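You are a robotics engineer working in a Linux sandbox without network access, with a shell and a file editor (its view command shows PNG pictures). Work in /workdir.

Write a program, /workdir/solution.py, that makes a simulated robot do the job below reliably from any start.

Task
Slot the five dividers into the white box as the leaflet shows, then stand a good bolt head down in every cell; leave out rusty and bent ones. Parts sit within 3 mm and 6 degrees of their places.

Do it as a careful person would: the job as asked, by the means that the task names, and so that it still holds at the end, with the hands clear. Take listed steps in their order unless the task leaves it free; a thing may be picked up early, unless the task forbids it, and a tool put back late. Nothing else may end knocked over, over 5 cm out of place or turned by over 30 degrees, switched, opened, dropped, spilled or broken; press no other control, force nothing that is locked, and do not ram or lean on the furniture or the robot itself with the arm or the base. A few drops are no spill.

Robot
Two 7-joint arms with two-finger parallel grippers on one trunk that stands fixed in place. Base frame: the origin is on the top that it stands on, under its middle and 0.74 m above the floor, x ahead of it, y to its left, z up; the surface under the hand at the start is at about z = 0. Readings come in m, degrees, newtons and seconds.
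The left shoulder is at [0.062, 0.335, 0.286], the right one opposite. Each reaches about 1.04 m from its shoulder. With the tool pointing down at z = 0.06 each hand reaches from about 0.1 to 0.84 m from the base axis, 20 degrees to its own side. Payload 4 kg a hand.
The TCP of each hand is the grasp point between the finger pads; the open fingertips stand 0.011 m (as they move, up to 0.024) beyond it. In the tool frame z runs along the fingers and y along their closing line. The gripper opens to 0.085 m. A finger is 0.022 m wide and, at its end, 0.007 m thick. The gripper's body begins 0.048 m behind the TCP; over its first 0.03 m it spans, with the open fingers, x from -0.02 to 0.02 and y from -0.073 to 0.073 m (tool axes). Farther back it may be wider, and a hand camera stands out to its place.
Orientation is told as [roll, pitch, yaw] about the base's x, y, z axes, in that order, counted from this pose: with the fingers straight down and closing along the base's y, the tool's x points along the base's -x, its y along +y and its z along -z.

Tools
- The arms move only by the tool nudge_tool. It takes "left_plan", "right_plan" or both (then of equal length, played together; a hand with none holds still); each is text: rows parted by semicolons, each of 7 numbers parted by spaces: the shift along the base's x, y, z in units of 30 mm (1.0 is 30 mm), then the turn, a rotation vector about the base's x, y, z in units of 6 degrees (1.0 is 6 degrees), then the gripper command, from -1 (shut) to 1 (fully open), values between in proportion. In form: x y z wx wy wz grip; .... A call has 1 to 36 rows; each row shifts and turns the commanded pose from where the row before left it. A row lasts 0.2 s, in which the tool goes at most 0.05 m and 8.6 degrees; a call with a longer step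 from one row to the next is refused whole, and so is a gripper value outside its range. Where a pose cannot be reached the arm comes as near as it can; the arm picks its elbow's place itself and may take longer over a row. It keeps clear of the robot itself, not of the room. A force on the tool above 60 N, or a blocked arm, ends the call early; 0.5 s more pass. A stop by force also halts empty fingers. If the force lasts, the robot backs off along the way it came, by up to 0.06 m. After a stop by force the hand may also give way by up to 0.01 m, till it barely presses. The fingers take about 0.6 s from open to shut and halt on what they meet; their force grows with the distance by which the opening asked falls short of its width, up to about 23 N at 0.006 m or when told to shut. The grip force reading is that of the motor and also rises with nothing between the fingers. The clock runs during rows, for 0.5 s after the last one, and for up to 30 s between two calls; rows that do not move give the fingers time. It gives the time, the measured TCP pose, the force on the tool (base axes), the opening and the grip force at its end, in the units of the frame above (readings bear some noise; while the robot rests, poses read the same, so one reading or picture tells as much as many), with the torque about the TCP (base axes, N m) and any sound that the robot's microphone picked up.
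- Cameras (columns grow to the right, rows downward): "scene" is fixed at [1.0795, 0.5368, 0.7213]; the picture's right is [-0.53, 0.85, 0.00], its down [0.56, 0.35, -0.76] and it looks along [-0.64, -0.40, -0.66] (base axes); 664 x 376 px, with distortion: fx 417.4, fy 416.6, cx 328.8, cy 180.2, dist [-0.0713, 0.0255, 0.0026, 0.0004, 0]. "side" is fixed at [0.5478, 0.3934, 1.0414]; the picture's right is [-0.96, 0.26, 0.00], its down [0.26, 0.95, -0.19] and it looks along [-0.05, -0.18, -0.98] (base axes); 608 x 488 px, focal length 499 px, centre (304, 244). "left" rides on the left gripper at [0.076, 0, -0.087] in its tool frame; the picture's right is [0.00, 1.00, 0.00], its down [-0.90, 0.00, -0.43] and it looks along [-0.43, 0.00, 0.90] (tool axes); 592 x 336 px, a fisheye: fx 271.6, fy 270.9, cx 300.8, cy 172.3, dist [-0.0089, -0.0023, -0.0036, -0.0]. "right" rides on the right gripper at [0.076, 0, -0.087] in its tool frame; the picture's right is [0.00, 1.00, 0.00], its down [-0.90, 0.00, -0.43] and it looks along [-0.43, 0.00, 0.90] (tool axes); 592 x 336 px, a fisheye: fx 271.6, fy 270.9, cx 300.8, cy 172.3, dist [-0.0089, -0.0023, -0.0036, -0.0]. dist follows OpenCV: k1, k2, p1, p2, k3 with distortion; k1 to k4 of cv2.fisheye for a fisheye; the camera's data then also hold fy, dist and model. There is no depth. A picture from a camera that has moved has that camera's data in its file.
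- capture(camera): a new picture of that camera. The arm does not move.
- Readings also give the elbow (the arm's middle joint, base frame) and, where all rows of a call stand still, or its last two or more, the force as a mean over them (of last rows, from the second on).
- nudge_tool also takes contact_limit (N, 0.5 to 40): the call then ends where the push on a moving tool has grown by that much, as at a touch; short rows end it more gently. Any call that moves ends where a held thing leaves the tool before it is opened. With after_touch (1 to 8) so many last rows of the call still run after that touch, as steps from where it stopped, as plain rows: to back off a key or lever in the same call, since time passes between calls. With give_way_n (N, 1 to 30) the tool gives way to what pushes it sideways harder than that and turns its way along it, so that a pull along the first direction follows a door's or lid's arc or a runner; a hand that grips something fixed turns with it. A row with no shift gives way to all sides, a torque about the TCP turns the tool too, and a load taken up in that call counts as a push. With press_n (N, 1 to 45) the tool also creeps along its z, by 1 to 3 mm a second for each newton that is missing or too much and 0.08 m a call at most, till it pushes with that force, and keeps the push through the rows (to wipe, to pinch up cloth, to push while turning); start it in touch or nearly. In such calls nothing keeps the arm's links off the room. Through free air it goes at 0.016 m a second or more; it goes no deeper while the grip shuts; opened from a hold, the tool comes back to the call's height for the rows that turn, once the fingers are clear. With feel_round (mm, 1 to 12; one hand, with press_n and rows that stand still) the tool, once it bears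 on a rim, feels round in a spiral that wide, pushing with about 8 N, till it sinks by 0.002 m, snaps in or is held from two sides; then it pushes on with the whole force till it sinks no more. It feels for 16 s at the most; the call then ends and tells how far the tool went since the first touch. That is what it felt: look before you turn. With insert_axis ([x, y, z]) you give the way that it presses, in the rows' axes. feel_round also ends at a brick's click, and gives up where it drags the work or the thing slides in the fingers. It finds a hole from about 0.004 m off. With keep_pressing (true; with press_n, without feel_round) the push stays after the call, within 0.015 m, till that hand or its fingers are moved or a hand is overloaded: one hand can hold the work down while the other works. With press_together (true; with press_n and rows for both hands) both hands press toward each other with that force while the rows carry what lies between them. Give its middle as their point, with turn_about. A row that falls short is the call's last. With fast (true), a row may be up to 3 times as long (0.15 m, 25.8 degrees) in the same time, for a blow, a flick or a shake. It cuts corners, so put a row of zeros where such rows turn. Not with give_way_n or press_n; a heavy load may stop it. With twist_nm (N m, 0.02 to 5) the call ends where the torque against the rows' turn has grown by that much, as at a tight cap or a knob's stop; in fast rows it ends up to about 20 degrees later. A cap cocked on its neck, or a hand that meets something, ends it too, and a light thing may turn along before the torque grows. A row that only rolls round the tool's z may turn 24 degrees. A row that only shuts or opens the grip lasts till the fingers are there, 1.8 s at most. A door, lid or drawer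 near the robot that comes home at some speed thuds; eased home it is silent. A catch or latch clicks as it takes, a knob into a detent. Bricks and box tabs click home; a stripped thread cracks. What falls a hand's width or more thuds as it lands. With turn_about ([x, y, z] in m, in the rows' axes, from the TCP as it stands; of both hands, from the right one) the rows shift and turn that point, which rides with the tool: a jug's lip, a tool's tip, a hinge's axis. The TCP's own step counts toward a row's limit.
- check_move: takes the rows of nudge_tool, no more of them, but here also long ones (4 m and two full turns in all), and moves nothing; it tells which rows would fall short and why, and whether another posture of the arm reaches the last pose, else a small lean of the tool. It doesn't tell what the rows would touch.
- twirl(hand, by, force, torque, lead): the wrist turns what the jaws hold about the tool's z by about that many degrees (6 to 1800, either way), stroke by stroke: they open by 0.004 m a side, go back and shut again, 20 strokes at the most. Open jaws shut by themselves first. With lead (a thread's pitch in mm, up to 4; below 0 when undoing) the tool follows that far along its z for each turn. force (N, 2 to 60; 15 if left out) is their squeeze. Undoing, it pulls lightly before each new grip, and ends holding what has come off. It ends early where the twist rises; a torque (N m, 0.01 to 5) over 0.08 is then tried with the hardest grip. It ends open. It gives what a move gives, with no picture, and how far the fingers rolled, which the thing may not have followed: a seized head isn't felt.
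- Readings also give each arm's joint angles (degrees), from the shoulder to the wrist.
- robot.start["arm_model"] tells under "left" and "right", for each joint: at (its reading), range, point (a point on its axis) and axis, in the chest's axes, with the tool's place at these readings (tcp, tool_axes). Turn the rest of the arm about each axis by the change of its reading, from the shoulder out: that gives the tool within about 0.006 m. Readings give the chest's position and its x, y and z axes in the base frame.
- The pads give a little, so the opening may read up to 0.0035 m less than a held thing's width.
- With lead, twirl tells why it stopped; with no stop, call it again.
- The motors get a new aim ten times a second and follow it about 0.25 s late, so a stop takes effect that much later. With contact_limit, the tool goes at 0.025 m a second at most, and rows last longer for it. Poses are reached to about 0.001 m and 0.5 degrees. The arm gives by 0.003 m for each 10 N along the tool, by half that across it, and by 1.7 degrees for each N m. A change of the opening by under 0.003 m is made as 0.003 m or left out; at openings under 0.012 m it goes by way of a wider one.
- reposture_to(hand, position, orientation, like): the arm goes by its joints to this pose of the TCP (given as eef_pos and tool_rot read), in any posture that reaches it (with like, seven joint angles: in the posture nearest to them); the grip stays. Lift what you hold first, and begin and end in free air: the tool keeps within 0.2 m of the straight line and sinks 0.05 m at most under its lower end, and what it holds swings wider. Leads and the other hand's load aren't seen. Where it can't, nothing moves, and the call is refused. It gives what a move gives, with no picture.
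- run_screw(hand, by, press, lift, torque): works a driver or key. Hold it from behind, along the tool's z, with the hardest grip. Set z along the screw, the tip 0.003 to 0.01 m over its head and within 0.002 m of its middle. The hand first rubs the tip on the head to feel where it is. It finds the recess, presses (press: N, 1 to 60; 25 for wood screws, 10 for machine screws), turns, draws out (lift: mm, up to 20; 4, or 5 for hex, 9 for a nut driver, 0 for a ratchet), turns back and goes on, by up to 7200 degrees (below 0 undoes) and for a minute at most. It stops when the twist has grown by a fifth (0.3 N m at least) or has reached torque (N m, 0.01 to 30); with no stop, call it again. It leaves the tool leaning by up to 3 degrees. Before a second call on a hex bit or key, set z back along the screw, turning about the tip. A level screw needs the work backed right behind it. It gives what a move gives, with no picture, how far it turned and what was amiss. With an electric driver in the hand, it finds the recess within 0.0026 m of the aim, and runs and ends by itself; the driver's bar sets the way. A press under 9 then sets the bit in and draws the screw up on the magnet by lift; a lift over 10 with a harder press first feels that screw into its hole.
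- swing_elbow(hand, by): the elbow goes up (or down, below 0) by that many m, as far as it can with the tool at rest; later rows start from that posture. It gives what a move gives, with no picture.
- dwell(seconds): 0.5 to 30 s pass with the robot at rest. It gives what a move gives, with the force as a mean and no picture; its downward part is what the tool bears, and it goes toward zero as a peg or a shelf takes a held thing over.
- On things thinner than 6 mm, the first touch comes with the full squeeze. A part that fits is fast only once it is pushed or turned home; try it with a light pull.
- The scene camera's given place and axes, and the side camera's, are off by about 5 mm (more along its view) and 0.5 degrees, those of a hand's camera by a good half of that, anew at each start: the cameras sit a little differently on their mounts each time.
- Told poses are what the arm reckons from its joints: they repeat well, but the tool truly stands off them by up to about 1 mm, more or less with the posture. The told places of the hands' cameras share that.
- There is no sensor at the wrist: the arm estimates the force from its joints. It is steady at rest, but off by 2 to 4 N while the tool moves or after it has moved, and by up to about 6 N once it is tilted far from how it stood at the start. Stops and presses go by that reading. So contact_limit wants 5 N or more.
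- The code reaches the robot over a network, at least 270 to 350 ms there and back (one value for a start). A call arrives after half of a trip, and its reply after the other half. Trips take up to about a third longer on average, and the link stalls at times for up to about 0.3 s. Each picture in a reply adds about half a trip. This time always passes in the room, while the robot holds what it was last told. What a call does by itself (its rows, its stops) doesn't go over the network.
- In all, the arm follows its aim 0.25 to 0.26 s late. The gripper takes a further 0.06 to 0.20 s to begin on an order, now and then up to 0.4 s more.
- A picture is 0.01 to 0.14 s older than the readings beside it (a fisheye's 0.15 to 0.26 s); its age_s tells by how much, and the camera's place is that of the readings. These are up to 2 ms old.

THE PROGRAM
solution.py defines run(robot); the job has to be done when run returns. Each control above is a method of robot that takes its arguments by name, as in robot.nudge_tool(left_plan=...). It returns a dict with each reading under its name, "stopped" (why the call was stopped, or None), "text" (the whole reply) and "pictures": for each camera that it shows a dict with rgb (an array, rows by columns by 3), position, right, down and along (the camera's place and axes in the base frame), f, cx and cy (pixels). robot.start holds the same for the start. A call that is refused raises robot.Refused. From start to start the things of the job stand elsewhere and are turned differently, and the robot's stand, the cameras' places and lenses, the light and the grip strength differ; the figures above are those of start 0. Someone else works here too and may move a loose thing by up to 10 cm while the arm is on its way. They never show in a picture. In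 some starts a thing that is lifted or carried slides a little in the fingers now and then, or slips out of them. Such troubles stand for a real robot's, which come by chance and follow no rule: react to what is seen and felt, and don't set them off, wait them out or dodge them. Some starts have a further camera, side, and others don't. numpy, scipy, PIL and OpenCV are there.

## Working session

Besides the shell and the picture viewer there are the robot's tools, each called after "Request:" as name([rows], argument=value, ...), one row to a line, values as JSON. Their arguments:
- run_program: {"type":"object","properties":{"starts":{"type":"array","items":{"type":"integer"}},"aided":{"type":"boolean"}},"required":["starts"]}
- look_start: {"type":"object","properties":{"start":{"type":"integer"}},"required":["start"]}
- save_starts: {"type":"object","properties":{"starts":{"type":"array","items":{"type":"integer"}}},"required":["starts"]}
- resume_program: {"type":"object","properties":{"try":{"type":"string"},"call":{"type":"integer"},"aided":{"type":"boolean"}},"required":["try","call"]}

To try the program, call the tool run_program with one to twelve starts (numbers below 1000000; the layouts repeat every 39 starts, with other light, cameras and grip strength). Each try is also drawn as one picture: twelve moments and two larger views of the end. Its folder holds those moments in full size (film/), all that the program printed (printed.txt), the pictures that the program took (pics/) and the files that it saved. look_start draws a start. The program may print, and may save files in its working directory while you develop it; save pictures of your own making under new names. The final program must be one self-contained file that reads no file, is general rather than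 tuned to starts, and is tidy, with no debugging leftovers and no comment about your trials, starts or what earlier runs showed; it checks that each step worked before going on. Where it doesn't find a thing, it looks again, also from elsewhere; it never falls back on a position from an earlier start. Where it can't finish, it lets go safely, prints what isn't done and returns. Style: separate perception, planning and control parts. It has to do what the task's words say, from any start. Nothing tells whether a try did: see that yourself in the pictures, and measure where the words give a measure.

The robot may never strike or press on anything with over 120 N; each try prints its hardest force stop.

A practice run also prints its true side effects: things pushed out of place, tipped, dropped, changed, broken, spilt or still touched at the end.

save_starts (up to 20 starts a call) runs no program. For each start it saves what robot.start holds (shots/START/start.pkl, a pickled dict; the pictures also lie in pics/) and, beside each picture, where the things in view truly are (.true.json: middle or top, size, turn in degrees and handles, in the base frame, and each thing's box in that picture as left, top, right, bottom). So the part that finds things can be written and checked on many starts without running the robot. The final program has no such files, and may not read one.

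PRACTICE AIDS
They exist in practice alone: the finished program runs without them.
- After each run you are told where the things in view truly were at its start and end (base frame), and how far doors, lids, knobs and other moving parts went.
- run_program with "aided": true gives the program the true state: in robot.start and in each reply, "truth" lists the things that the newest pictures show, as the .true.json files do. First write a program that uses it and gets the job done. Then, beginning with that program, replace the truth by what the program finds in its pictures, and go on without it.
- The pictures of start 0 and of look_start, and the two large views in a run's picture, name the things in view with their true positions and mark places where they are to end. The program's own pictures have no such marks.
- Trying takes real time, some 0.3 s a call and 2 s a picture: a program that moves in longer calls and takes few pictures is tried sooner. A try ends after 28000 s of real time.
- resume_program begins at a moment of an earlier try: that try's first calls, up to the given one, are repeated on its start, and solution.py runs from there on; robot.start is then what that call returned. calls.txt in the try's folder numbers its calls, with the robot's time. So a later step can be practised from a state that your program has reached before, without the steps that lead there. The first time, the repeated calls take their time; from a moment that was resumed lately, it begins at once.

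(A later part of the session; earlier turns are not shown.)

Request:
run_program(starts=[2,5,12,21], aided=true)

```text
start 2: the program ran to its end; ended at 582 s after 308 calls; force stops 0; side effects: none; picture: runs/010_start2/film.png
truly, at the start (base frame, m): short divider middle [0.739, 0.237, 0.036], turned -178.0 degrees; short divider middle [0.741, 0.201, 0.036], turned -178.0 degrees; short divider middle [0.742, 0.165, 0.036], turned -178.0 degrees; long divider middle [0.743, 0.129, 0.036], turned -178.0 degrees; long divider middle [0.744, 0.093, 0.036], turned -178.0 degrees; bright long bolt middle [0.372, 0.22, 0.046], turned 169.0 degrees; bright long bolt middle [0.28, 0.22, 0.046], turned 162.0 degrees; bright long bolt middle [0.234, 0.22, 0.046], turned 170.0 degrees; bright long bolt middle [0.188, 0.22, 0.046], turned -168.0 degrees; bright long bolt middle [0.372, 0.17, 0.046], turned 167.0 degrees; bright long bolt middle [0.326, 0.17, 0.046], turned -170.0 degrees; bright long bolt middle [0.28, 0.17, 0.046], turned 169.0 degrees; bright long bolt middle [0.188, 0.17, 0.046], turned -179.0 degrees; bright long bolt middle [0.372, 0.12, 0.046], turned -161.0 degrees; bright long bolt middle [0.326, 0.12, 0.046], turned 155.0 degrees; bright long bolt middle [0.234, 0.12, 0.046], turned 161.0 degrees
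truly, at the end (base frame, m): short divider middle [0.559, 0.169, 0.038], turned 90.0 degrees; short divider middle [0.526, 0.169, 0.038], turned 90.0 degrees; short divider middle [0.493, 0.169, 0.038], turned 90.0 degrees; long divider middle [0.526, 0.186, 0.038], turned -180.0 degrees; long divider middle [0.526, 0.152, 0.038], turned -180.0 degrees; bright long bolt middle [0.576, 0.202, 0.048], turned 179.0 degrees; bright long bolt middle [0.542, 0.203, 0.048], turned 179.0 degrees; bright long bolt middle [0.477, 0.169, 0.048], turned -180.0 degrees; bright long bolt middle [0.509, 0.136, 0.048], turned 180.0 degrees; bright long bolt middle [0.574, 0.169, 0.048], turned 179.0 degrees; bright long bolt middle [0.51, 0.203, 0.048], turned 179.0 degrees; bright long bolt middle [0.542, 0.169, 0.048], turned 180.0 degrees; bright long bolt middle [0.476, 0.136, 0.048], turned -180.0 degrees; bright long bolt middle [0.575, 0.137, 0.048], turned 180.0 degrees; bright long bolt middle [0.477, 0.202, 0.048], turned 180.0 degrees; bright long bolt middle [0.51, 0.17, 0.048], turned -180.0 degrees

start 5: the program ran to its end; ended at 602 s after 314 calls; force stops 0; side effects: none; picture: runs/010_start5/film.png
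truly, at the start (base frame, m): short divider middle [0.724, 0.24, 0.036], turned 179.0 degrees; short divider middle [0.724, 0.204, 0.036], turned 179.0 degrees; short divider middle [0.723, 0.168, 0.036], turned 179.0 degrees; long divider middle [0.722, 0.132, 0.036], turned 179.0 degrees; long divider middle [0.721, 0.096, 0.036], turned 179.0 degrees; bright long bolt middle [0.372, 0.22, 0.046], turned 169.0 degrees; bright long bolt middle [0.28, 0.22, 0.046], turned 162.0 degrees; bright long bolt middle [0.234, 0.22, 0.046], turned 170.0 degrees; bright long bolt middle [0.188, 0.22, 0.046], turned -168.0 degrees; bright long bolt middle [0.372, 0.17, 0.046], turned 167.0 degrees; bright long bolt middle [0.326, 0.17, 0.046], turned -170.0 degrees; bright long bolt middle [0.28, 0.17, 0.046], turned 169.0 degrees; bright long bolt middle [0.188, 0.17, 0.046], turned -179.0 degrees; bright long bolt middle [0.372, 0.12, 0.046], turned -161.0 degrees; bright long bolt middle [0.326, 0.12, 0.046], turned 155.0 degrees; bright long bolt middle [0.234, 0.12, 0.046], turned 161.0 degrees
truly, at the end (base frame, m): short divider middle [0.558, 0.17, 0.038], turned 90.0 degrees; short divider middle [0.525, 0.169, 0.038], turned 89.0 degrees; short divider middle [0.492, 0.169, 0.038], turned 90.0 degrees; long divider middle [0.525, 0.186, 0.038], turned 180.0 degrees; long divider middle [0.525, 0.153, 0.038], turned 180.0 degrees; bright long bolt middle [0.574, 0.203, 0.048], turned -179.0 degrees; bright long bolt middle [0.541, 0.202, 0.048], turned -179.0 degrees; bright long bolt middle [0.475, 0.17, 0.048], turned -180.0 degrees; bright long bolt middle [0.508, 0.135, 0.048], turned -180.0 degrees; bright long bolt middle [0.574, 0.17, 0.048], turned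 -180.0 degrees; bright long bolt middle [0.509, 0.202, 0.048], turned 180.0 degrees; bright long bolt middle [0.575, 0.137, 0.048], turned -180.0 degrees; bright long bolt middle [0.475, 0.135, 0.048], turned -179.0 degrees; bright long bolt middle [0.542, 0.17, 0.048], turned -179.0 degrees; bright long bolt middle [0.475, 0.203, 0.048], turned -180.0 degrees; bright long bolt middle [0.507, 0.171, 0.048], turned -180.0 degrees

start 12: the program ran to its end; ended at 625 s after 319 calls; force stops 0; side effects: none; picture: runs/010_start12/film.png
truly, at the start (base frame, m): short divider middle [0.723, 0.22, 0.036], turned -172.0 degrees; short divider middle [0.728, 0.184, 0.036], turned -172.0 degrees; short divider middle [0.733, 0.149, 0.036], turned -172.0 degrees; long divider middle [0.738, 0.113, 0.036], turned -172.0 degrees; long divider middle [0.743, 0.077, 0.036], turned -172.0 degrees; bright long bolt middle [0.372, 0.22, 0.046], turned 169.0 degrees; bright long bolt middle [0.28, 0.22, 0.046], turned 162.0 degrees; bright long bolt middle [0.234, 0.22, 0.046], turned 170.0 degrees; bright long bolt middle [0.188, 0.22, 0.046], turned -168.0 degrees; bright long bolt middle [0.372, 0.17, 0.046], turned 167.0 degrees; bright long bolt middle [0.326, 0.17, 0.046], turned -170.0 degrees; bright long bolt middle [0.28, 0.17, 0.046], turned 169.0 degrees; bright long bolt middle [0.188, 0.17, 0.046], turned -179.0 degrees; bright long bolt middle [0.372, 0.12, 0.046], turned -161.0 degrees; bright long bolt middle [0.326, 0.12, 0.046], turned 155.0 degrees; bright long bolt middle [0.234, 0.12, 0.046], turned 161.0 degrees
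truly, at the end (base frame, m): short divider middle [0.558, 0.169, 0.038], turned 90.0 degrees; short divider middle [0.526, 0.169, 0.038], turned 90.0 degrees; short divider middle [0.493, 0.17, 0.038], turned 90.0 degrees; long divider middle [0.526, 0.186, 0.038], turned 180.0 degrees; long divider middle [0.525, 0.153, 0.038], turned 180.0 degrees; bright long bolt middle [0.575, 0.203, 0.048], turned 180.0 degrees; bright long bolt middle [0.542, 0.203, 0.048], turned -180.0 degrees; bright long bolt middle [0.476, 0.137, 0.048], turned 180.0 degrees; bright long bolt middle [0.509, 0.136, 0.048], turned 179.0 degrees; bright long bolt middle [0.575, 0.17, 0.048], turned 180.0 degrees; bright long bolt middle [0.509, 0.203, 0.048], turned 179.0 degrees; bright long bolt middle [0.542, 0.171, 0.048], turned -180.0 degrees; bright long bolt middle [0.476, 0.169, 0.048], turned 180.0 degrees; bright long bolt middle [0.574, 0.137, 0.048], turned 179.0 degrees; bright long bolt middle [0.476, 0.203, 0.048], turned 179.0 degrees; bright long bolt middle [0.509, 0.17, 0.048], turned 180.0 degrees

start 21: the program ran to its end; ended at 593 s after 314 calls; force stops 0; side effects: none; picture: runs/010_start21/film.png
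truly, at the start (base frame, m): short divider middle [0.517, -0.144, 0.036], turned 82.0 degrees; short divider middle [0.482, -0.139, 0.036], turned 82.0 degrees; short divider middle [0.446, -0.134, 0.036], turned 82.0 degrees; long divider middle [0.41, -0.129, 0.036], turned 82.0 degrees; long divider middle [0.375, -0.123, 0.036], turned 82.0 degrees; bright long bolt middle [0.52, 0.228, 0.046], turned 79.0 degrees; bright long bolt middle [0.52, 0.32, 0.046], turned 72.0 degrees; bright long bolt middle [0.52, 0.366, 0.046], turned 80.0 degrees; bright long bolt middle [0.52, 0.412, 0.046], turned 102.0 degrees; bright long bolt middle [0.47, 0.228, 0.046], turned 77.0 degrees; bright long bolt middle [0.47, 0.274, 0.046], turned 100.0 degrees; bright long bolt middle [0.47, 0.32, 0.046], turned 79.0 degrees; bright long bolt middle [0.47, 0.412, 0.046], turned 91.0 degrees; bright long bolt middle [0.42, 0.228, 0.046], turned 109.0 degrees; bright long bolt middle [0.42, 0.274, 0.046], turned 65.0 degrees; bright long bolt middle [0.42, 0.366, 0.046], turned 71.0 degrees
truly, at the end (base frame, m): short divider middle [0.469, 0.076, 0.038], turned -180.0 degrees; short divider middle [0.469, 0.043, 0.038], turned -180.0 degrees; short divider middle [0.469, 0.108, 0.038], turned -180.0 degrees; long divider middle [0.453, 0.075, 0.038], turned 90.0 degrees; long divider middle [0.486, 0.075, 0.038], turned 90.0 degrees; bright long bolt middle [0.469, 0.06, 0.048], turned 90.0 degrees; bright long bolt middle [0.502, 0.059, 0.048], turned 90.0 degrees; bright long bolt middle [0.502, 0.091, 0.048], turned 90.0 degrees; bright long bolt middle [0.503, 0.125, 0.048], turned 89.0 degrees; bright long bolt middle [0.437, 0.058, 0.048], turned 89.0 degrees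; bright long bolt middle [0.436, 0.092, 0.048], turned 90.0 degrees; bright long bolt middle [0.502, 0.026, 0.048], turned 90.0 degrees; bright long bolt middle [0.47, 0.125, 0.048], turned 90.0 degrees; bright long bolt middle [0.437, 0.027, 0.048], turned 90.0 degrees; bright long bolt middle [0.47, 0.025, 0.048], turned 90.0 degrees; bright long bolt middle [0.469, 0.091, 0.048], turned 89.0 degrees
```

```bash
cd /workdir; for s in 2 5 12 21; do echo == $s; grep "PRINT\|STOP.*held\|find_stray\|plan_rescue\|hand_over\|SHORT\|SOUND" runs/010_start$s/log.txt | cut -c1-260; done
```

```text
== 2
[56] STOP stopped in row 4 (left hand): the held thing left the tool; the comman [0.7399, 0.2369, 0.1279] [-0.3, 0.7, -2.0] 0.0 t 121.3
[56] PRINT Trouble: stopped in row 4 (left hand): the held thing left the tool; the commanded pose is now the measured one
[308] PRINT All five dividers and twelve bolts are in place.
== 5
[220] STOP stopped in row 4 (left hand): the held thing left the tool; the comman [0.2339, 0.119, 0.1432] [-0.7, -2.0, -0.1] 0.0 t 417.8
[220] PRINT Trouble: stopped in row 4 (left hand): the held thing left the tool; the commanded pose is now the measured one
[314] PRINT All five dividers and twelve bolts are in place.
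== 12
[141] STOP stopped in row 5 (left hand): the held thing left the tool; the comman [0.3732, 0.1678, 0.1619] [-0.6, -1.5, 0.9] 0.0 t 290.9
[141] PRINT Trouble: stopped in row 5 (left hand): the held thing left the tool; the commanded pose is now the measured one
[290] PRINT The bolt at (-50, +0) mm from the box's middle sits badly; setting it again.
[319] PRINT All five dividers and twelve bolts are in place.
== 21
[39] STOP stopped in row 4 (left hand): the held thing left the tool; the comman [0.411, -0.1287, 0.1287] [1.9, -0.5, 0.0] 0.0 t 89.2
[39] PRINT Trouble: stopped in row 4 (left hand): the held thing left the tool; the commanded pose is now the measured one
[179] STOP stopped in row 4 (left hand): the held thing left the tool; the comman [0.52, 0.3216, 0.1399] [1.8, 0.4, -1.8] 0.0 t 346.9
[179] PRINT Trouble: stopped in row 4 (left hand): the held thing left the tool; the commanded pose is now the measured one
[205] STOP stopped in row 6 (left hand): the held thing left the tool; the comman [0.4207, 0.3666, 0.1742] [2.8, 1.3, -0.5] 0.0 t 394.8
[205] PRINT Trouble: stopped in row 6 (left hand): the held thing left the tool; the commanded pose is now the measured one
[314] PRINT All five dividers and twelve bolts are in place.
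```

```bash
cd /workdir/dev; cat sol.py dbg.py inj.py > ../solution.py
```

```text
(no output)
```

Request:
run_program(starts=[22,23,24,25,26,27,28,29], aided=true)

```text
start 22: the program ran to its end; ended at 644 s after 288 calls; force stops 0; side effects: none; picture: runs/011_start22/film.png
truly, at the start (base frame, m): short divider middle [0.535, -0.119, 0.036], turned 104.0 degrees; short divider middle [0.5, -0.128, 0.036], turned 104.0 degrees; short divider middle [0.465, -0.136, 0.036], turned 104.0 degrees; long divider middle [0.43, -0.145, 0.036], turned 104.0 degrees; long divider middle [0.395, -0.153, 0.036], turned 104.0 degrees; bright long bolt middle [0.52, 0.228, 0.046], turned 79.0 degrees; bright long bolt middle [0.52, 0.32, 0.046], turned 72.0 degrees; bright long bolt middle [0.52, 0.366, 0.046], turned 80.0 degrees; bright long bolt middle [0.52, 0.412, 0.046], turned 102.0 degrees; bright long bolt middle [0.47, 0.228, 0.046], turned 77.0 degrees; bright long bolt middle [0.47, 0.274, 0.046], turned 100.0 degrees; bright long bolt middle [0.47, 0.32, 0.046], turned 79.0 degrees; bright long bolt middle [0.47, 0.412, 0.046], turned 91.0 degrees; bright long bolt middle [0.42, 0.228, 0.046], turned 109.0 degrees; bright long bolt middle [0.42, 0.274, 0.046], turned 65.0 degrees; bright long bolt middle [0.42, 0.366, 0.046], turned 71.0 degrees
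truly, at the end (base frame, m): short divider middle [0.564, -0.095, 0.01], turned 105.0 degrees; short divider middle [0.471, 0.076, 0.038], turned 180.0 degrees; short divider middle [0.471, 0.109, 0.038], turned 180.0 degrees; long divider middle [0.454, 0.076, 0.038], turned 90.0 degrees; long divider middle [0.487, 0.076, 0.038], turned 90.0 degrees; bright long bolt middle [0.52, 0.228, 0.046], turned 79.0 degrees; bright long bolt middle [0.52, 0.32, 0.046], turned 72.0 degrees; bright long bolt middle [0.52, 0.366, 0.046], turned 80.0 degrees; bright long bolt middle [0.52, 0.412, 0.046], turned 102.0 degrees; bright long bolt middle [0.47, 0.228, 0.046], turned 77.0 degrees; bright long bolt middle [0.47, 0.274, 0.046], turned 100.0 degrees; bright long bolt middle [0.47, 0.32, 0.046], turned 79.0 degrees; bright long bolt middle [0.47, 0.412, 0.046], turned 91.0 degrees; bright long bolt middle [0.42, 0.228, 0.046], turned 109.0 degrees; bright long bolt middle [0.42, 0.274, 0.046], turned 65.0 degrees; bright long bolt middle [0.42, 0.366, 0.046], turned 71.0 degrees

start 23: the program ran to its end; ended at 738 s after 317 calls; force stops 0; side effects: none; picture: runs/011_start23/film.png
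truly, at the start (base frame, m): short divider middle [0.719, 0.251, 0.036], turned -174.0 degrees; short divider middle [0.723, 0.216, 0.036], turned -174.0 degrees; short divider middle [0.727, 0.18, 0.036], turned -174.0 degrees; long divider middle [0.731, 0.144, 0.036], turned -174.0 degrees; long divider middle [0.735, 0.108, 0.036], turned -174.0 degrees; bright long bolt middle [0.372, 0.22, 0.046], turned 169.0 degrees; bright long bolt middle [0.28, 0.22, 0.046], turned 162.0 degrees; bright long bolt middle [0.234, 0.22, 0.046], turned 170.0 degrees; bright long bolt middle [0.188, 0.22, 0.046], turned -168.0 degrees; bright long bolt middle [0.372, 0.17, 0.046], turned 167.0 degrees; bright long bolt middle [0.326, 0.17, 0.046], turned -170.0 degrees; bright long bolt middle [0.28, 0.17, 0.046], turned 169.0 degrees; bright long bolt middle [0.188, 0.17, 0.046], turned -179.0 degrees; bright long bolt middle [0.372, 0.12, 0.046], turned -161.0 degrees; bright long bolt middle [0.326, 0.12, 0.046], turned 155.0 degrees; bright long bolt middle [0.234, 0.12, 0.046], turned 161.0 degrees
truly, at the end (base frame, m): short divider middle [0.558, 0.169, 0.038], turned 90.0 degrees; short divider middle [0.524, 0.169, 0.038], turned 90.0 degrees; short divider middle [0.699, 0.178, 0.049], turned 176.0 degrees; long divider middle [0.524, 0.186, 0.038], turned 180.0 degrees; long divider middle [0.524, 0.153, 0.038], turned 180.0 degrees; bright long bolt middle [0.372, 0.22, 0.046], turned 169.0 degrees; bright long bolt middle [0.28, 0.22, 0.046], turned 162.0 degrees; bright long bolt middle [0.234, 0.22, 0.046], turned 170.0 degrees; bright long bolt middle [0.188, 0.22, 0.046], turned -168.0 degrees; bright long bolt middle [0.372, 0.17, 0.046], turned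 167.0 degrees; bright long bolt middle [0.326, 0.17, 0.046], turned -170.0 degrees; bright long bolt middle [0.28, 0.17, 0.046], turned 169.0 degrees; bright long bolt middle [0.188, 0.17, 0.046], turned -179.0 degrees; bright long bolt middle [0.372, 0.12, 0.046], turned -161.0 degrees; bright long bolt middle [0.326, 0.12, 0.046], turned 155.0 degrees; bright long bolt middle [0.234, 0.12, 0.046], turned 161.0 degrees

start 24: the program ran to its end; ended at 1826 s after 804 calls; force stops 0; side effects: none; picture: runs/011_start24/film.png
truly, at the start (base frame, m): short divider middle [0.57, -0.239, 0.036], turned 82.0 degrees; short divider middle [0.534, -0.234, 0.036], turned 82.0 degrees; short divider middle [0.499, -0.228, 0.036], turned 82.0 degrees; long divider middle [0.463, -0.223, 0.036], turned 82.0 degrees; long divider middle [0.428, -0.218, 0.036], turned 82.0 degrees; bright long bolt middle [0.57, 0.128, 0.046], turned 79.0 degrees; bright long bolt middle [0.57, 0.22, 0.046], turned 72.0 degrees; bright long bolt middle [0.57, 0.266, 0.046], turned 80.0 degrees; bright long bolt middle [0.57, 0.312, 0.046], turned 102.0 degrees; bright long bolt middle [0.52, 0.128, 0.046], turned 77.0 degrees; bright long bolt middle [0.52, 0.174, 0.046], turned 100.0 degrees; bright long bolt middle [0.52, 0.22, 0.046], turned 79.0 degrees; bright long bolt middle [0.52, 0.312, 0.046], turned 91.0 degrees; bright long bolt middle [0.47, 0.128, 0.046], turned 109.0 degrees; bright long bolt middle [0.47, 0.174, 0.046], turned 65.0 degrees; bright long bolt middle [0.47, 0.266, 0.046], turned 71.0 degrees
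truly, at the end (base frame, m): short divider middle [0.519, -0.059, 0.038], turned 0.0 degrees; short divider middle [0.519, -0.025, 0.038], turned 0.0 degrees; short divider middle [0.519, 0.007, 0.038], turned 0.0 degrees; long divider middle [0.536, -0.026, 0.038], turned 90.0 degrees; long divider middle [0.503, -0.026, 0.038], turned 90.0 degrees; bright long bolt middle [0.486, 0.023, 0.048], turned 90.0 degrees; bright long bolt middle [0.551, -0.042, 0.048], turned 90.0 degrees; bright long bolt middle [0.519, 0.025, 0.048], turned 90.0 degrees; bright long bolt middle [0.553, 0.024, 0.048], turned 90.0 degrees; bright long bolt middle [0.487, -0.009, 0.048], turned 90.0 degrees; bright long bolt middle [0.519, -0.042, 0.048], turned 90.0 degrees; bright long bolt middle [0.552, -0.075, 0.048], turned 90.0 degrees; bright long bolt middle [0.553, -0.009, 0.048], turned 90.0 degrees; bright long bolt middle [0.519, -0.075, 0.048], turned 90.0 degrees; bright long bolt middle [0.487, -0.041, 0.048], turned 88.0 degrees; bright long bolt middle [0.519, -0.01, 0.048], turned 90.0 degrees

start 25: the program ran to its end; ended at 1610 s after 593 calls; force stops 0; side effects: none; picture: runs/011_start25/film.png
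truly, at the start (base frame, m): short divider middle [0.585, -0.174, 0.036], turned 102.0 degrees; short divider middle [0.55, -0.181, 0.036], turned 102.0 degrees; short divider middle [0.515, -0.188, 0.036], turned 102.0 degrees; long divider middle [0.48, -0.196, 0.036], turned 102.0 degrees; long divider middle [0.444, -0.203, 0.036], turned 102.0 degrees; bright long bolt middle [0.57, 0.178, 0.046], turned 79.0 degrees; bright long bolt middle [0.57, 0.27, 0.046], turned 72.0 degrees; bright long bolt middle [0.57, 0.316, 0.046], turned 80.0 degrees; bright long bolt middle [0.57, 0.362, 0.046], turned 102.0 degrees; bright long bolt middle [0.52, 0.178, 0.046], turned 77.0 degrees; bright long bolt middle [0.52, 0.224, 0.046], turned 100.0 degrees; bright long bolt middle [0.52, 0.27, 0.046], turned 79.0 degrees; bright long bolt middle [0.52, 0.362, 0.046], turned 91.0 degrees; bright long bolt middle [0.47, 0.178, 0.046], turned 109.0 degrees; bright long bolt middle [0.47, 0.224, 0.046], turned 65.0 degrees; bright long bolt middle [0.47, 0.316, 0.046], turned 71.0 degrees
truly, at the end (base frame, m): short divider middle [0.521, -0.007, 0.038], turned 0.0 degrees; short divider middle [0.551, -0.18, 0.036], turned 103.0 degrees; short divider middle [0.532, -0.186, 0.039], turned 103.0 degrees; long divider middle [0.504, 0.026, 0.038], turned 90.0 degrees; long divider middle [0.537, 0.026, 0.038], turned 90.0 degrees; bright long bolt middle [0.57, 0.178, 0.046], turned 79.0 degrees; bright long bolt middle [0.57, 0.27, 0.046], turned 72.0 degrees; bright long bolt middle [0.57, 0.316, 0.046], turned 80.0 degrees; bright long bolt middle [0.57, 0.362, 0.046], turned 102.0 degrees; bright long bolt middle [0.52, 0.178, 0.046], turned 77.0 degrees;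 bright long bolt middle [0.52, 0.224, 0.046], turned 100.0 degrees; bright long bolt middle [0.52, 0.27, 0.046], turned 79.0 degrees; bright long bolt middle [0.52, 0.362, 0.046], turned 91.0 degrees; bright long bolt middle [0.47, 0.178, 0.046], turned 109.0 degrees; bright long bolt middle [0.47, 0.224, 0.046], turned 65.0 degrees; bright long bolt middle [0.47, 0.316, 0.046], turned 71.0 degrees

start 26: the program ran to its end; ended at 586 s after 261 calls; force stops 0; side effects: none; picture: runs/011_start26/film.png
truly, at the start (base frame, m): short divider middle [0.721, 0.249, 0.036], turned -166.0 degrees; short divider middle [0.729, 0.214, 0.036], turned -166.0 degrees; short divider middle [0.738, 0.179, 0.036], turned -166.0 degrees; long divider middle [0.747, 0.144, 0.036], turned -166.0 degrees; long divider middle [0.756, 0.11, 0.036], turned -166.0 degrees; bright long bolt middle [0.372, 0.22, 0.046], turned 169.0 degrees; bright long bolt middle [0.28, 0.22, 0.046], turned 162.0 degrees; bright long bolt middle [0.234, 0.22, 0.046], turned 170.0 degrees; bright long bolt middle [0.188, 0.22, 0.046], turned -168.0 degrees; bright long bolt middle [0.372, 0.17, 0.046], turned 167.0 degrees; bright long bolt middle [0.326, 0.17, 0.046], turned -170.0 degrees; bright long bolt middle [0.28, 0.17, 0.046], turned 169.0 degrees; bright long bolt middle [0.188, 0.17, 0.046], turned -179.0 degrees; bright long bolt middle [0.372, 0.12, 0.046], turned -161.0 degrees; bright long bolt middle [0.326, 0.12, 0.046], turned 155.0 degrees; bright long bolt middle [0.234, 0.12, 0.046], turned 161.0 degrees
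truly, at the end (base frame, m): short divider middle [0.721, 0.249, 0.036], turned -166.0 degrees; short divider middle [0.729, 0.214, 0.036], turned -166.0 degrees; short divider middle [0.738, 0.18, 0.036], turned -166.0 degrees; long divider middle [0.664, 0.156, 0.044], turned -171.0 degrees; long divider middle [0.526, 0.186, 0.038], turned 180.0 degrees; bright long bolt middle [0.372, 0.22, 0.046], turned 169.0 degrees; bright long bolt middle [0.28, 0.22, 0.046], turned 162.0 degrees; bright long bolt middle [0.234, 0.22, 0.046], turned 170.0 degrees; bright long bolt middle [0.188, 0.22, 0.046], turned -168.0 degrees; bright long bolt middle [0.372, 0.17, 0.046], turned 167.0 degrees; bright long bolt middle [0.326, 0.17, 0.046], turned -170.0 degrees; bright long bolt middle [0.28, 0.17, 0.046], turned 169.0 degrees; bright long bolt middle [0.188, 0.17, 0.046], turned -179.0 degrees; bright long bolt middle [0.372, 0.12, 0.046], turned -161.0 degrees; bright long bolt middle [0.326, 0.12, 0.046], turned 155.0 degrees; bright long bolt middle [0.234, 0.12, 0.046], turned 161.0 degrees

start 27: the program ran to its end; ended at 1041 s after 436 calls; force stops 0; side effects: none; picture: runs/011_start27/film.png
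truly, at the start (base frame, m): short divider middle [0.763, 0.247, 0.036], turned 174.0 degrees; short divider middle [0.759, 0.211, 0.036], turned 174.0 degrees; short divider middle [0.756, 0.175, 0.036], turned 174.0 degrees; long divider middle [0.752, 0.139, 0.036], turned 174.0 degrees; long divider middle [0.749, 0.103, 0.036], turned 174.0 degrees; bright long bolt middle [0.37, 0.216, 0.046], turned 169.0 degrees; bright long bolt middle [0.278, 0.215, 0.046], turned 163.0 degrees; bright long bolt middle [0.232, 0.214, 0.046], turned 170.0 degrees; bright long bolt middle [0.186, 0.214, 0.046], turned -167.0 degrees; bright long bolt middle [0.371, 0.166, 0.046], turned 168.0 degrees; bright long bolt middle [0.325, 0.165, 0.046], turned -170.0 degrees; bright long bolt middle [0.279, 0.165, 0.046], turned 170.0 degrees; bright long bolt middle [0.187, 0.164, 0.046], turned -178.0 degrees; bright long bolt middle [0.371, 0.116, 0.046], turned -161.0 degrees; bright long bolt middle [0.325, 0.115, 0.046], turned 156.0 degrees; bright long bolt middle [0.233, 0.114, 0.046], turned 161.0 degrees
truly, at the end (base frame, m): short divider middle [0.559, 0.17, 0.038], turned 90.0 degrees; short divider middle [0.658, 0.21, 0.024], turned 66.0 degrees; short divider middle [0.526, 0.17, 0.038], turned 90.0 degrees; long divider middle [0.526, 0.187, 0.038], turned -180.0 degrees; long divider middle [0.526, 0.154, 0.038], turned -180.0 degrees; bright long bolt middle [0.37, 0.216, 0.046], turned 169.0 degrees; bright long bolt middle [0.278, 0.215, 0.046], turned 163.0 degrees; bright long bolt middle [0.232, 0.214, 0.046], turned 170.0 degrees; bright long bolt middle [0.186, 0.214, 0.046], turned -167.0 degrees; bright long bolt middle [0.371, 0.166, 0.046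], turned 168.0 degrees; bright long bolt middle [0.325, 0.165, 0.046], turned -170.0 degrees; bright long bolt middle [0.279, 0.165, 0.046], turned 170.0 degrees; bright long bolt middle [0.187, 0.164, 0.046], turned -178.0 degrees; bright long bolt middle [0.371, 0.116, 0.046], turned -161.0 degrees; bright long bolt middle [0.325, 0.115, 0.046], turned 156.0 degrees; bright long bolt middle [0.233, 0.114, 0.046], turned 161.0 degrees

start 28: the program ran to its end; ended at 2077 s after 822 calls; force stops 0; side effects: none; picture: runs/011_start28/film.png
truly, at the start (base frame, m): short divider middle [0.627, -0.085, 0.036], turned 128.0 degrees; short divider middle [0.599, -0.107, 0.036], turned 128.0 degrees; short divider middle [0.571, -0.129, 0.036], turned 128.0 degrees; long divider middle [0.542, -0.151, 0.036], turned 128.0 degrees; long divider middle [0.514, -0.174, 0.036], turned 128.0 degrees; bright long bolt middle [0.348, 0.175, 0.046], turned 124.0 degrees; bright long bolt middle [0.283, 0.24, 0.046], turned 117.0 degrees; bright long bolt middle [0.25, 0.273, 0.046], turned 125.0 degrees; bright long bolt middle [0.218, 0.305, 0.046], turned 147.0 degrees; bright long bolt middle [0.313, 0.14, 0.046], turned 122.0 degrees; bright long bolt middle [0.28, 0.173, 0.046], turned 145.0 degrees; bright long bolt middle [0.247, 0.205, 0.046], turned 124.0 degrees; bright long bolt middle [0.182, 0.27, 0.046], turned 136.0 degrees; bright long bolt middle [0.277, 0.105, 0.046], turned 154.0 degrees; bright long bolt middle [0.245, 0.137, 0.046], turned 110.0 degrees; bright long bolt middle [0.18, 0.202, 0.046], turned 116.0 degrees
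truly, at the end (base frame, m): short divider middle [0.445, 0.008, 0.038], turned -135.0 degrees; short divider middle [0.422, 0.032, 0.038], turned -135.0 degrees; short divider middle [0.398, 0.055, 0.038], turned -135.0 degrees; long divider middle [0.434, 0.044, 0.038], turned 135.0 degrees; long divider middle [0.41, 0.02, 0.038], turned 135.0 degrees; bright long bolt middle [0.386, 0.021, 0.048], turned 135.0 degrees; bright long bolt middle [0.269, 0.253, 0.03], turned -175.0 degrees; bright long bolt middle [0.386, 0.066, 0.048], turned 135.0 degrees; bright long bolt middle [0.433, -0.027, 0.048], turned 135.0 degrees; bright long bolt middle [0.409, -0.003, 0.048], turned 135.0 degrees; bright long bolt middle [0.455, 0.043, 0.048], turned 135.0 degrees; bright long bolt middle [0.41, 0.09, 0.048], turned 135.0 degrees; bright long bolt middle [0.456, -0.004, 0.048], turned 135.0 degrees; bright long bolt middle [0.433, 0.02, 0.048], turned 135.0 degrees; bright long bolt middle [0.433, 0.066, 0.048], turned 135.0 degrees; bright long bolt middle [0.363, 0.044, 0.048], turned 134.0 degrees

start 29: the program ran to its end; ended at 590 s after 264 calls; force stops 0; side effects: none; picture: runs/011_start29/film.png
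truly, at the start (base frame, m): short divider middle [0.747, 0.244, 0.036], turned 179.0 degrees; short divider middle [0.746, 0.208, 0.036], turned 179.0 degrees; short divider middle [0.746, 0.172, 0.036], turned 179.0 degrees; long divider middle [0.745, 0.136, 0.036], turned 179.0 degrees; long divider middle [0.745, 0.1, 0.036], turned 179.0 degrees; bright long bolt middle [0.372, 0.22, 0.046], turned 169.0 degrees; bright long bolt middle [0.28, 0.22, 0.046], turned 162.0 degrees; bright long bolt middle [0.234, 0.22, 0.046], turned 170.0 degrees; bright long bolt middle [0.188, 0.22, 0.046], turned -168.0 degrees; bright long bolt middle [0.372, 0.17, 0.046], turned 167.0 degrees; bright long bolt middle [0.326, 0.17, 0.046], turned -170.0 degrees; bright long bolt middle [0.28, 0.17, 0.046], turned 169.0 degrees; bright long bolt middle [0.188, 0.17, 0.046], turned -179.0 degrees; bright long bolt middle [0.372, 0.12, 0.046], turned -161.0 degrees; bright long bolt middle [0.326, 0.12, 0.046], turned 155.0 degrees; bright long bolt middle [0.234, 0.12, 0.046], turned 161.0 degrees
truly, at the end (base frame, m): short divider middle [0.558, 0.169, 0.038], turned 90.0 degrees; short divider middle [0.525, 0.169, 0.038], turned 90.0 degrees; short divider middle [0.526, 0.172, 0.065], turned -108.0 degrees; long divider middle [0.525, 0.186, 0.038], turned -180.0 degrees; long divider middle [0.525, 0.152, 0.038], turned 180.0 degrees; bright long bolt middle [0.372, 0.22, 0.046], turned 169.0 degrees; bright long bolt middle [0.28, 0.22, 0.046], turned 162.0 degrees; bright long bolt middle [0.234, 0.22, 0.046], turned 170.0 degrees; bright long bolt middle [0.188, 0.22, 0.046], turned -168.0 degrees; bright long bolt middle [0.372, 0.17, 0.046], turned 167.0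 degrees; bright long bolt middle [0.326, 0.17, 0.046], turned -170.0 degrees; bright long bolt middle [0.28, 0.17, 0.046], turned 169.0 degrees; bright long bolt middle [0.188, 0.17, 0.046], turned -179.0 degrees; bright long bolt middle [0.372, 0.12, 0.046], turned -161.0 degrees; bright long bolt middle [0.326, 0.12, 0.046], turned 155.0 degrees; bright long bolt middle [0.234, 0.12, 0.046], turned 161.0 degrees
```

```bash
cd /workdir; cat > dev/lg.sh <<'EOF'
#!/bin/bash
# lg.sh run [width]
grep "PRINT\|STOP\|find_stray\|plan_rescue\|hand_over\|SHORT\|SOUND\|Error" /workdir/runs/$1/log.txt | grep -v "Not done\|STOP.*held thing\|STOP.*touch" | sed 's/; the commanded pose is now the measured one//; s/ from the box.s middle//; s/  */ /g' | cut -c1-${2:-200}
EOF
chmod +x dev/lg.sh; for s in 22 23 25 26 27 29; do echo == $s; dev/lg.sh 011_start$s | head -14; done
```

```text
== 22
[55] PRINT Trouble: injected drop
[57] PRINT The short divider at (+33, +0) mm sits badly; setting it again.
[62] PRINT Trouble: the fingers did not close on the part
[90] find_stray short 0.2 merit 0.1 [ 537.1 -143.2 153.8] tilt 142 x [ 0.19 -0.98 -0.03] z [ 0.6 0.14 -0.79] TRUE short divider [0.531, -0.107, 0.049] yaw 106.0 tilt 0
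[98] find_stray short 0.2 merit 0.1 [ 526.6 -147.1 2.1] tilt 94 x [-0.97 0. 0.23] z [-0.02 -1. -0.07] TRUE short divider [0.5, -0.128, 0.036] yaw 104.0 tilt 0
[108] find_stray short 0.2 merit 0.23 [400.2 362.6 46.5] tilt 180 x [-0.03 -1. 0. ] z [ 0.01 -0. -1. ] TRUE bright long bolt [0.42, 0.366, 0.046] yaw 71.0 tilt 0
[117] find_stray short 0.09 merit 0.28 [391.3 394.2 21.2] tilt 18 x [-0.01 -1. -0. ] z [ 0.3 -0. 0.95] TRUE bright long bolt [0.42, 0.366, 0.046] yaw 71.0 tilt 0
[179] find_stray short 0.2 merit 0.33 [552.7 -98.6 31. ] tilt 12 x [-0.22 0.98 0. ] z [0.2 0.05 0.98] TRUE short divider [0.564, -0.095, 0.01] yaw 105.0 tilt 109
[187] find_stray short 0.09 merit 0.52 [563.7 -95.2 8.2] tilt 116 x [-0.27 0.96 0. ] z [ 0.87 0.24 -0.43] TRUE short divider [0.564, -0.095, 0.01] yaw 105.0 tilt 109
[187] plan_rescue None
[195] find_stray short 0.2 merit 0.24 [546.8 -73.8 57.5] tilt 89 x [-0.11 -0. -0.99] z [-0.15 0.99 0.02] TRUE short divider [0.564, -0.095, 0.01] yaw 105.0 tilt 109
[204] find_stray short 0.09 merit 0.54 [564.1 -95.5 8. ] tilt 115 x [-0.28 0.96 0. ] z [ 0.87 0.26 -0.43] TRUE short divider [0.564, -0.095, 0.01] yaw 105.0 tilt 109
[204] plan_rescue None
[214] find_stray short 0.2 merit 0.32 [397.9 381.9 46.5] tilt 180 x [-0.05 -1. -0. ] z [ 0.01 0. -1. ] TRUE bright long bolt [0.42, 0.366, 0.046] yaw 71.0 tilt 0
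== 23
[91] PRINT Trouble: stopped in row 5 (left hand): the held thing left the tool
[93] PRINT The short divider at (-33, +0) mm sits badly; setting it again.
[98] PRINT Trouble: the fingers did not close on the part
[115] find_stray short 0.2 merit 0.1 [683.6 168.6 154.4] tilt 31 x [1. 0.04 0. ] z [ 0.02 -0.51 0.86] TRUE short divider [0.699, 0.178, 0.049] yaw 176.0 tilt 0
[123] find_stray short 0.2 merit 0.1 [745.9 154.9 61.3] tilt 80 x [ 0.01 -0.96 -0.29] z [ 0.98 -0.04 0.18] TRUE short divider [0.699, 0.178, 0.049] yaw 176.0 tilt 0
[132] find_stray short 0.2 merit 0.07 [294. 185.4 132.5] tilt 59 x [ 0.19 -0.97 -0.13] z [0.85 0.1 0.51] TRUE bright long bolt [0.28, 0.17, 0.046] yaw 169.0 tilt 0
[132] PRINT Trouble: no part is left for the short divider at (-33, +0) mm
[148] find_stray short 0.2 merit 0.1 [681.1 173.9 155.8] tilt 157 x [ 0.99 0.11 -0. ] z [-0.04 0.38 -0.92] TRUE short divider [0.699, 0.178, 0.049] yaw 176.0 tilt 0
[157] find_stray short 0.2 merit 0.14 [700.2 180.9 53.3] tilt 10 x [-1. 0.07 0.06] z [ 0.04 -0.17 0.99] TRUE short divider [0.699, 0.178, 0.049] yaw 176.0 tilt 0
[166] find_stray short 0.2 merit 0.13 [263.3 97.1 111. ] tilt 169 x [-0.98 0. 0.2 ] z [-0.2 0. -0.98] TRUE bright long bolt [0.234, 0.12, 0.046] yaw 161.0 tilt 0
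[166] PRINT Trouble: no part is left for the short divider at (-33, +0) mm
[182] find_stray short 0.2 merit 0.21 [706.3 161.6 106.8] tilt 72 x [-0.35 0.38 -0.86] z [-0.93 -0.18 0.31] TRUE short divider [0.699, 0.178, 0.049] yaw 176.0 tilt 0
[190] find_stray short 0.09 merit 0.09 [688. 120.5 142.2] tilt 117 x [ 0.86 -0.33 0.38] z [ 0.49 0.74 -0.46] TRUE short divider [0.699, 0.178, 0.049] yaw 176.0 tilt 0
[198] find_stray short 0.2 merit 0.12 [692.3 150. 135.1] tilt 137 x [-0.98 -0.02 0.2 ] z [-0.16 0.66 -0.73] TRUE short divider [0.699, 0.178, 0.049] yaw 176.0 tilt 0
== 25
[57] PRINT Trouble: injected drop
[80] find_stray short 0.2 merit 0.97 [ 532.2 -186. 36. ] tilt 58 x [ 0.21 -0.98 -0. ] z [0.83 0.18 0.53] TRUE short divider [0.533, -0.187, 0.039] yaw 102.0 tilt 52
[88] find_stray short 0.09 merit 1.19 [ 532.3 -186.1 36.4] tilt 57 x [ 0.21 -0.98 0. ] z [0.82 0.18 0.54] TRUE short divider [0.533, -0.187, 0.039] yaw 102.0 tilt 52
[88] plan_rescue None
[97] find_stray short 0.2 merit 0.41 [ 540.9 -152.4 64.6] tilt 104 x [0.52 0.06 0.85] z [ 0.48 -0.84 -0.24] TRUE short divider [0.552, -0.181, 0.036] yaw 102.0 tilt 4
[106] find_stray short 0.09 merit 1.15 [ 532.4 -186.2 37. ] tilt 56 x [-0.21 0.98 -0. ] z [0.82 0.17 0.55] TRUE short divider [0.533, -0.187, 0.039] yaw 102.0 tilt 52
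[106] plan_rescue None
[116] find_stray short 0.2 merit 0.1 [501.9 388.9 71.6] tilt 88 x [-0.12 0.2 0.97] z [-0.79 -0.61 0.03] TRUE bright long bolt [0.52, 0.362, 0.046] yaw 91.0 tilt 0
[159] PRINT Trouble: the fingers did not close on the part
[172] find_stray short 0.2 merit 0.78 [ 532.1 -185.6 38.9] tilt 48 x [-0.22 0.98 -0. ] z [0.73 0.17 0.66] TRUE short divider [0.535, -0.186, 0.039] yaw 102.0 tilt 52
[180] find_stray short 0.09 merit 1.01 [ 532.8 -185.7 39. ] tilt 50 x [-0.21 0.98 0. ] z [0.75 0.16 0.65] TRUE short divider [0.535, -0.186, 0.039] yaw 102.0 tilt 52
[180] plan_rescue None
[188] find_stray short 0.2 merit 0.36 [ 539.9 -151.8 66.6] tilt 90 x [0.44 0.21 0.87] z [-0.43 0.9 0.01] TRUE short divider [0.554, -0.18, 0.036] yaw 102.0 tilt 5
[196] find_stray short 0.09 merit 0.97 [ 532.9 -185.7 39.3] tilt 48 x [-0.21 0.98 -0.01] z [0.73 0.16 0.66] TRUE short divider [0.535, -0.186, 0.039] yaw 102.0 tilt 52
== 26
[25] PRINT Trouble: stopped in row 5 (left hand): the held thing left the tool
[41] find_stray long 0.2 merit 0.06 [700.7 141.3 158.6] tilt 2 x [-0.25 0.97 -0.02] z [0.03 0.03 1. ] TRUE long divider [0.665, 0.156, 0.044] yaw -171.0 tilt 9
[49] find_stray long 0.2 merit 0.08 [749.8 162.2 65.6] tilt 86 x [-0. 0.5 0.86] z [ 0.99 -0.12 0.07] TRUE short divider [0.738, 0.179, 0.036] yaw -166.0 tilt 0
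[58] find_stray long 0.2 merit 0.06 [163.6 262. 18.1] tilt 144 x [0.97 0.25 0. ] z [ 0.15 -0.57 -0.81] TRUE bright long bolt [0.188, 0.22, 0.046] yaw -168.0 tilt 0
[74] PRINT Trouble: injected drop
[90] find_stray long 0.2 merit 0.07 [684.6 115.5 156.2] tilt 160 x [0.99 0.16 0. ] z [ 0.05 -0.34 -0.94] TRUE long divider [0.665, 0.156, 0.044] yaw -171.0 tilt 9
[99] find_stray long 0.2 merit 0.11 [748.3 176. 5.2] tilt 91 x [ 0.02 1. -0. ] z [ 1. -0.02 -0.02] TRUE short divider [0.738, 0.179, 0.036] yaw -166.0 tilt 0
[108] find_stray long 0.2 merit 0.07 [139.4 257.7 18.7] tilt 62 x [-0. -0.98 0.18] z [-0.88 0.09 0.47] TRUE bright long bolt [0.188, 0.22, 0.046] yaw -168.0 tilt 0
[146] find_stray long 0.2 merit 0.07 [687.9 125.9 155. ] tilt 146 x [-0.35 0.94 -0.02] z [ 0.52 0.18 -0.83] TRUE long divider [0.664, 0.156, 0.044] yaw -171.0 tilt 9
[154] find_stray long 0.2 merit 0.1 [748.4 138.5 41.6] tilt 85 x [-0.02 0.62 0.79] z [-0.98 -0.15 0.09] TRUE short divider [0.738, 0.18, 0.036] yaw -166.0 tilt 0
[163] find_stray long 0.2 merit 0.09 [170.1 218.8 -27.7] tilt 155 x [-0.61 0.79 0.02] z [-0.35 -0.24 -0.91] TRUE bright long bolt [0.188, 0.22, 0.046] yaw -168.0 tilt 0
[163] PRINT Trouble: no part is left for the long divider at (+0, -16) mm
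[165] PRINT The long divider at (+0, -16) mm sits badly; setting it again.
[171] PRINT Trouble: the fingers did not close on the part
== 27
[26] PRINT Trouble: stopped in row 4 (left hand): the held thing left the tool
[87] PRINT Trouble: injected drop
[103] find_stray short 0.2 merit 0.41 [700.6 229.1 26.1] tilt 69 x [-0.03 -0.37 -0.93] z [ 0.15 -0.92 0.36] TRUE short divider [0.668, 0.232, 0.011] yaw 167.0 tilt 89
[111] find_stray short 0.09 merit 0.66 [668. 232.6 9.3] tilt 91 x [ 0.96 -0.2 0.22] z [ 0.21 0.98 -0.02] TRUE short divider [0.668, 0.232, 0.011] yaw 167.0 tilt 89
[111] plan_rescue left [ 636.14 239.69 21.39 1.14 2.61 -192.08] 0.048 grasp [[603.0, 185.0, 176.0, -44.0, 7.0, -353.0], [557.0, 149.0, 198.0, -44.0, -7.0, -187.0]]
[111] PRINT Picking up a fallen part near the rack.
[135] hand_over done 0.0032
[140] STOP stopped in row 7 (right hand): the force on the tool changed by as muc [0.5255, 0.1497, 0.0856] [0.3, 0.3, 3.0] 0.0029 t 330.8
[140] PRINT The short divider at (+0, +0) mm caught on its way in.
[147] STOP stopped in row 7 (right hand): the force on the tool changed by as muc [0.5254, 0.1512, 0.0855] [-0.9, -1.0, 1.0] 0.0029 t 341.7
[147] PRINT The short divider at (+0, +0) mm caught on its way in.
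[155] STOP stopped in row 7 (right hand): the force on the tool changed by as muc [0.5254, 0.1484, 0.0854] [1.1, 2.1, 1.8] 0.0029 t 354.0
[155] PRINT The short divider at (+0, +0) mm caught on its way in.
[156] PRINT Trouble: the short divider at (+0, +0) mm does not go in
== 29
[88] PRINT Trouble: injected drop
[90] PRINT The short divider at (-33, +0) mm sits badly; setting it again.
[95] PRINT Trouble: the fingers did not close on the part
[112] find_stray short 0.2 merit 1.18 [743.8 143. 27. ] tilt 90 x [-0.99 0.1 -0. ] z [-0.1 -0.99 -0. ] TRUE short divider [0.743, 0.144, 0.027] yaw 174.0 tilt 90
[120] find_stray short 0.09 merit 1.37 [743.5 143.5 27.6] tilt 92 x [-0.99 0.11 0. ] z [-0.11 -0.99 -0.03] TRUE short divider [0.743, 0.144, 0.027] yaw 174.0 tilt 90
[120] plan_rescue left [ 711.17 146.53 46.94 -1.91 -0.12 -186.58] 0.048 grasp [[626.0, 184.0, 184.0, 45.0, 0.0, -180.0], [676.0, 147.0, 193.0, -45.0, 0.0, -180.0]]
[120] PRINT Picking up a fallen part near the rack.
[146] hand_over done 0.0031
[147] SHORT clock: 328.6 left_eef_pos: [0.3821, 0.395, 0.38] left_tool_rot: [0.1, -0.1, -169.5] left_wrist_force: [-0.6, 0.5, -0.4] left_moment: [0.13, -0.03, 0.15] left_grip_width: 0.0601 left_finger
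[148] SHORT clock: 329.8 left_eef_pos: [0.3822, 0.3949, 0.38] left_tool_rot: [0.1, -0.1, -169.5] left_wrist_force: [-0.6, 0.5, -0.5] left_moment: [0.13, -0.02, 0.15] left_grip_width: 0.0601 left_finge
[150] SHORT clock: 331.6 left_eef_pos: [0.3821, 0.395, 0.38] left_tool_rot: [0.1, -0.1, -169.5] left_wrist_force: [-0.7, 0.5, -0.5] left_moment: [0.15, -0.02, 0.15] left_grip_width: 0.0601 left_finger
[151] SHORT clock: 333.2 left_eef_pos: [0.3821, 0.3949, 0.38] left_tool_rot: [0.1, -0.1, -169.5] left_wrist_force: [-0.6, 0.5, -0.5] left_moment: [0.14, -0.03, 0.15] left_grip_width: 0.0601 left_finge
[151] PRINT The short divider at (-33, +0) mm caught on its way in.
[152] SHORT clock: 334.9 left_eef_pos: [0.3821, 0.3949, 0.38] left_tool_rot: [0.1, -0.1, -169.5] left_wrist_force: [-0.6, 0.4, -0.5] left_moment: [0.14, -0.03, 0.15] left_grip_width: 0.0601 left_finge
```

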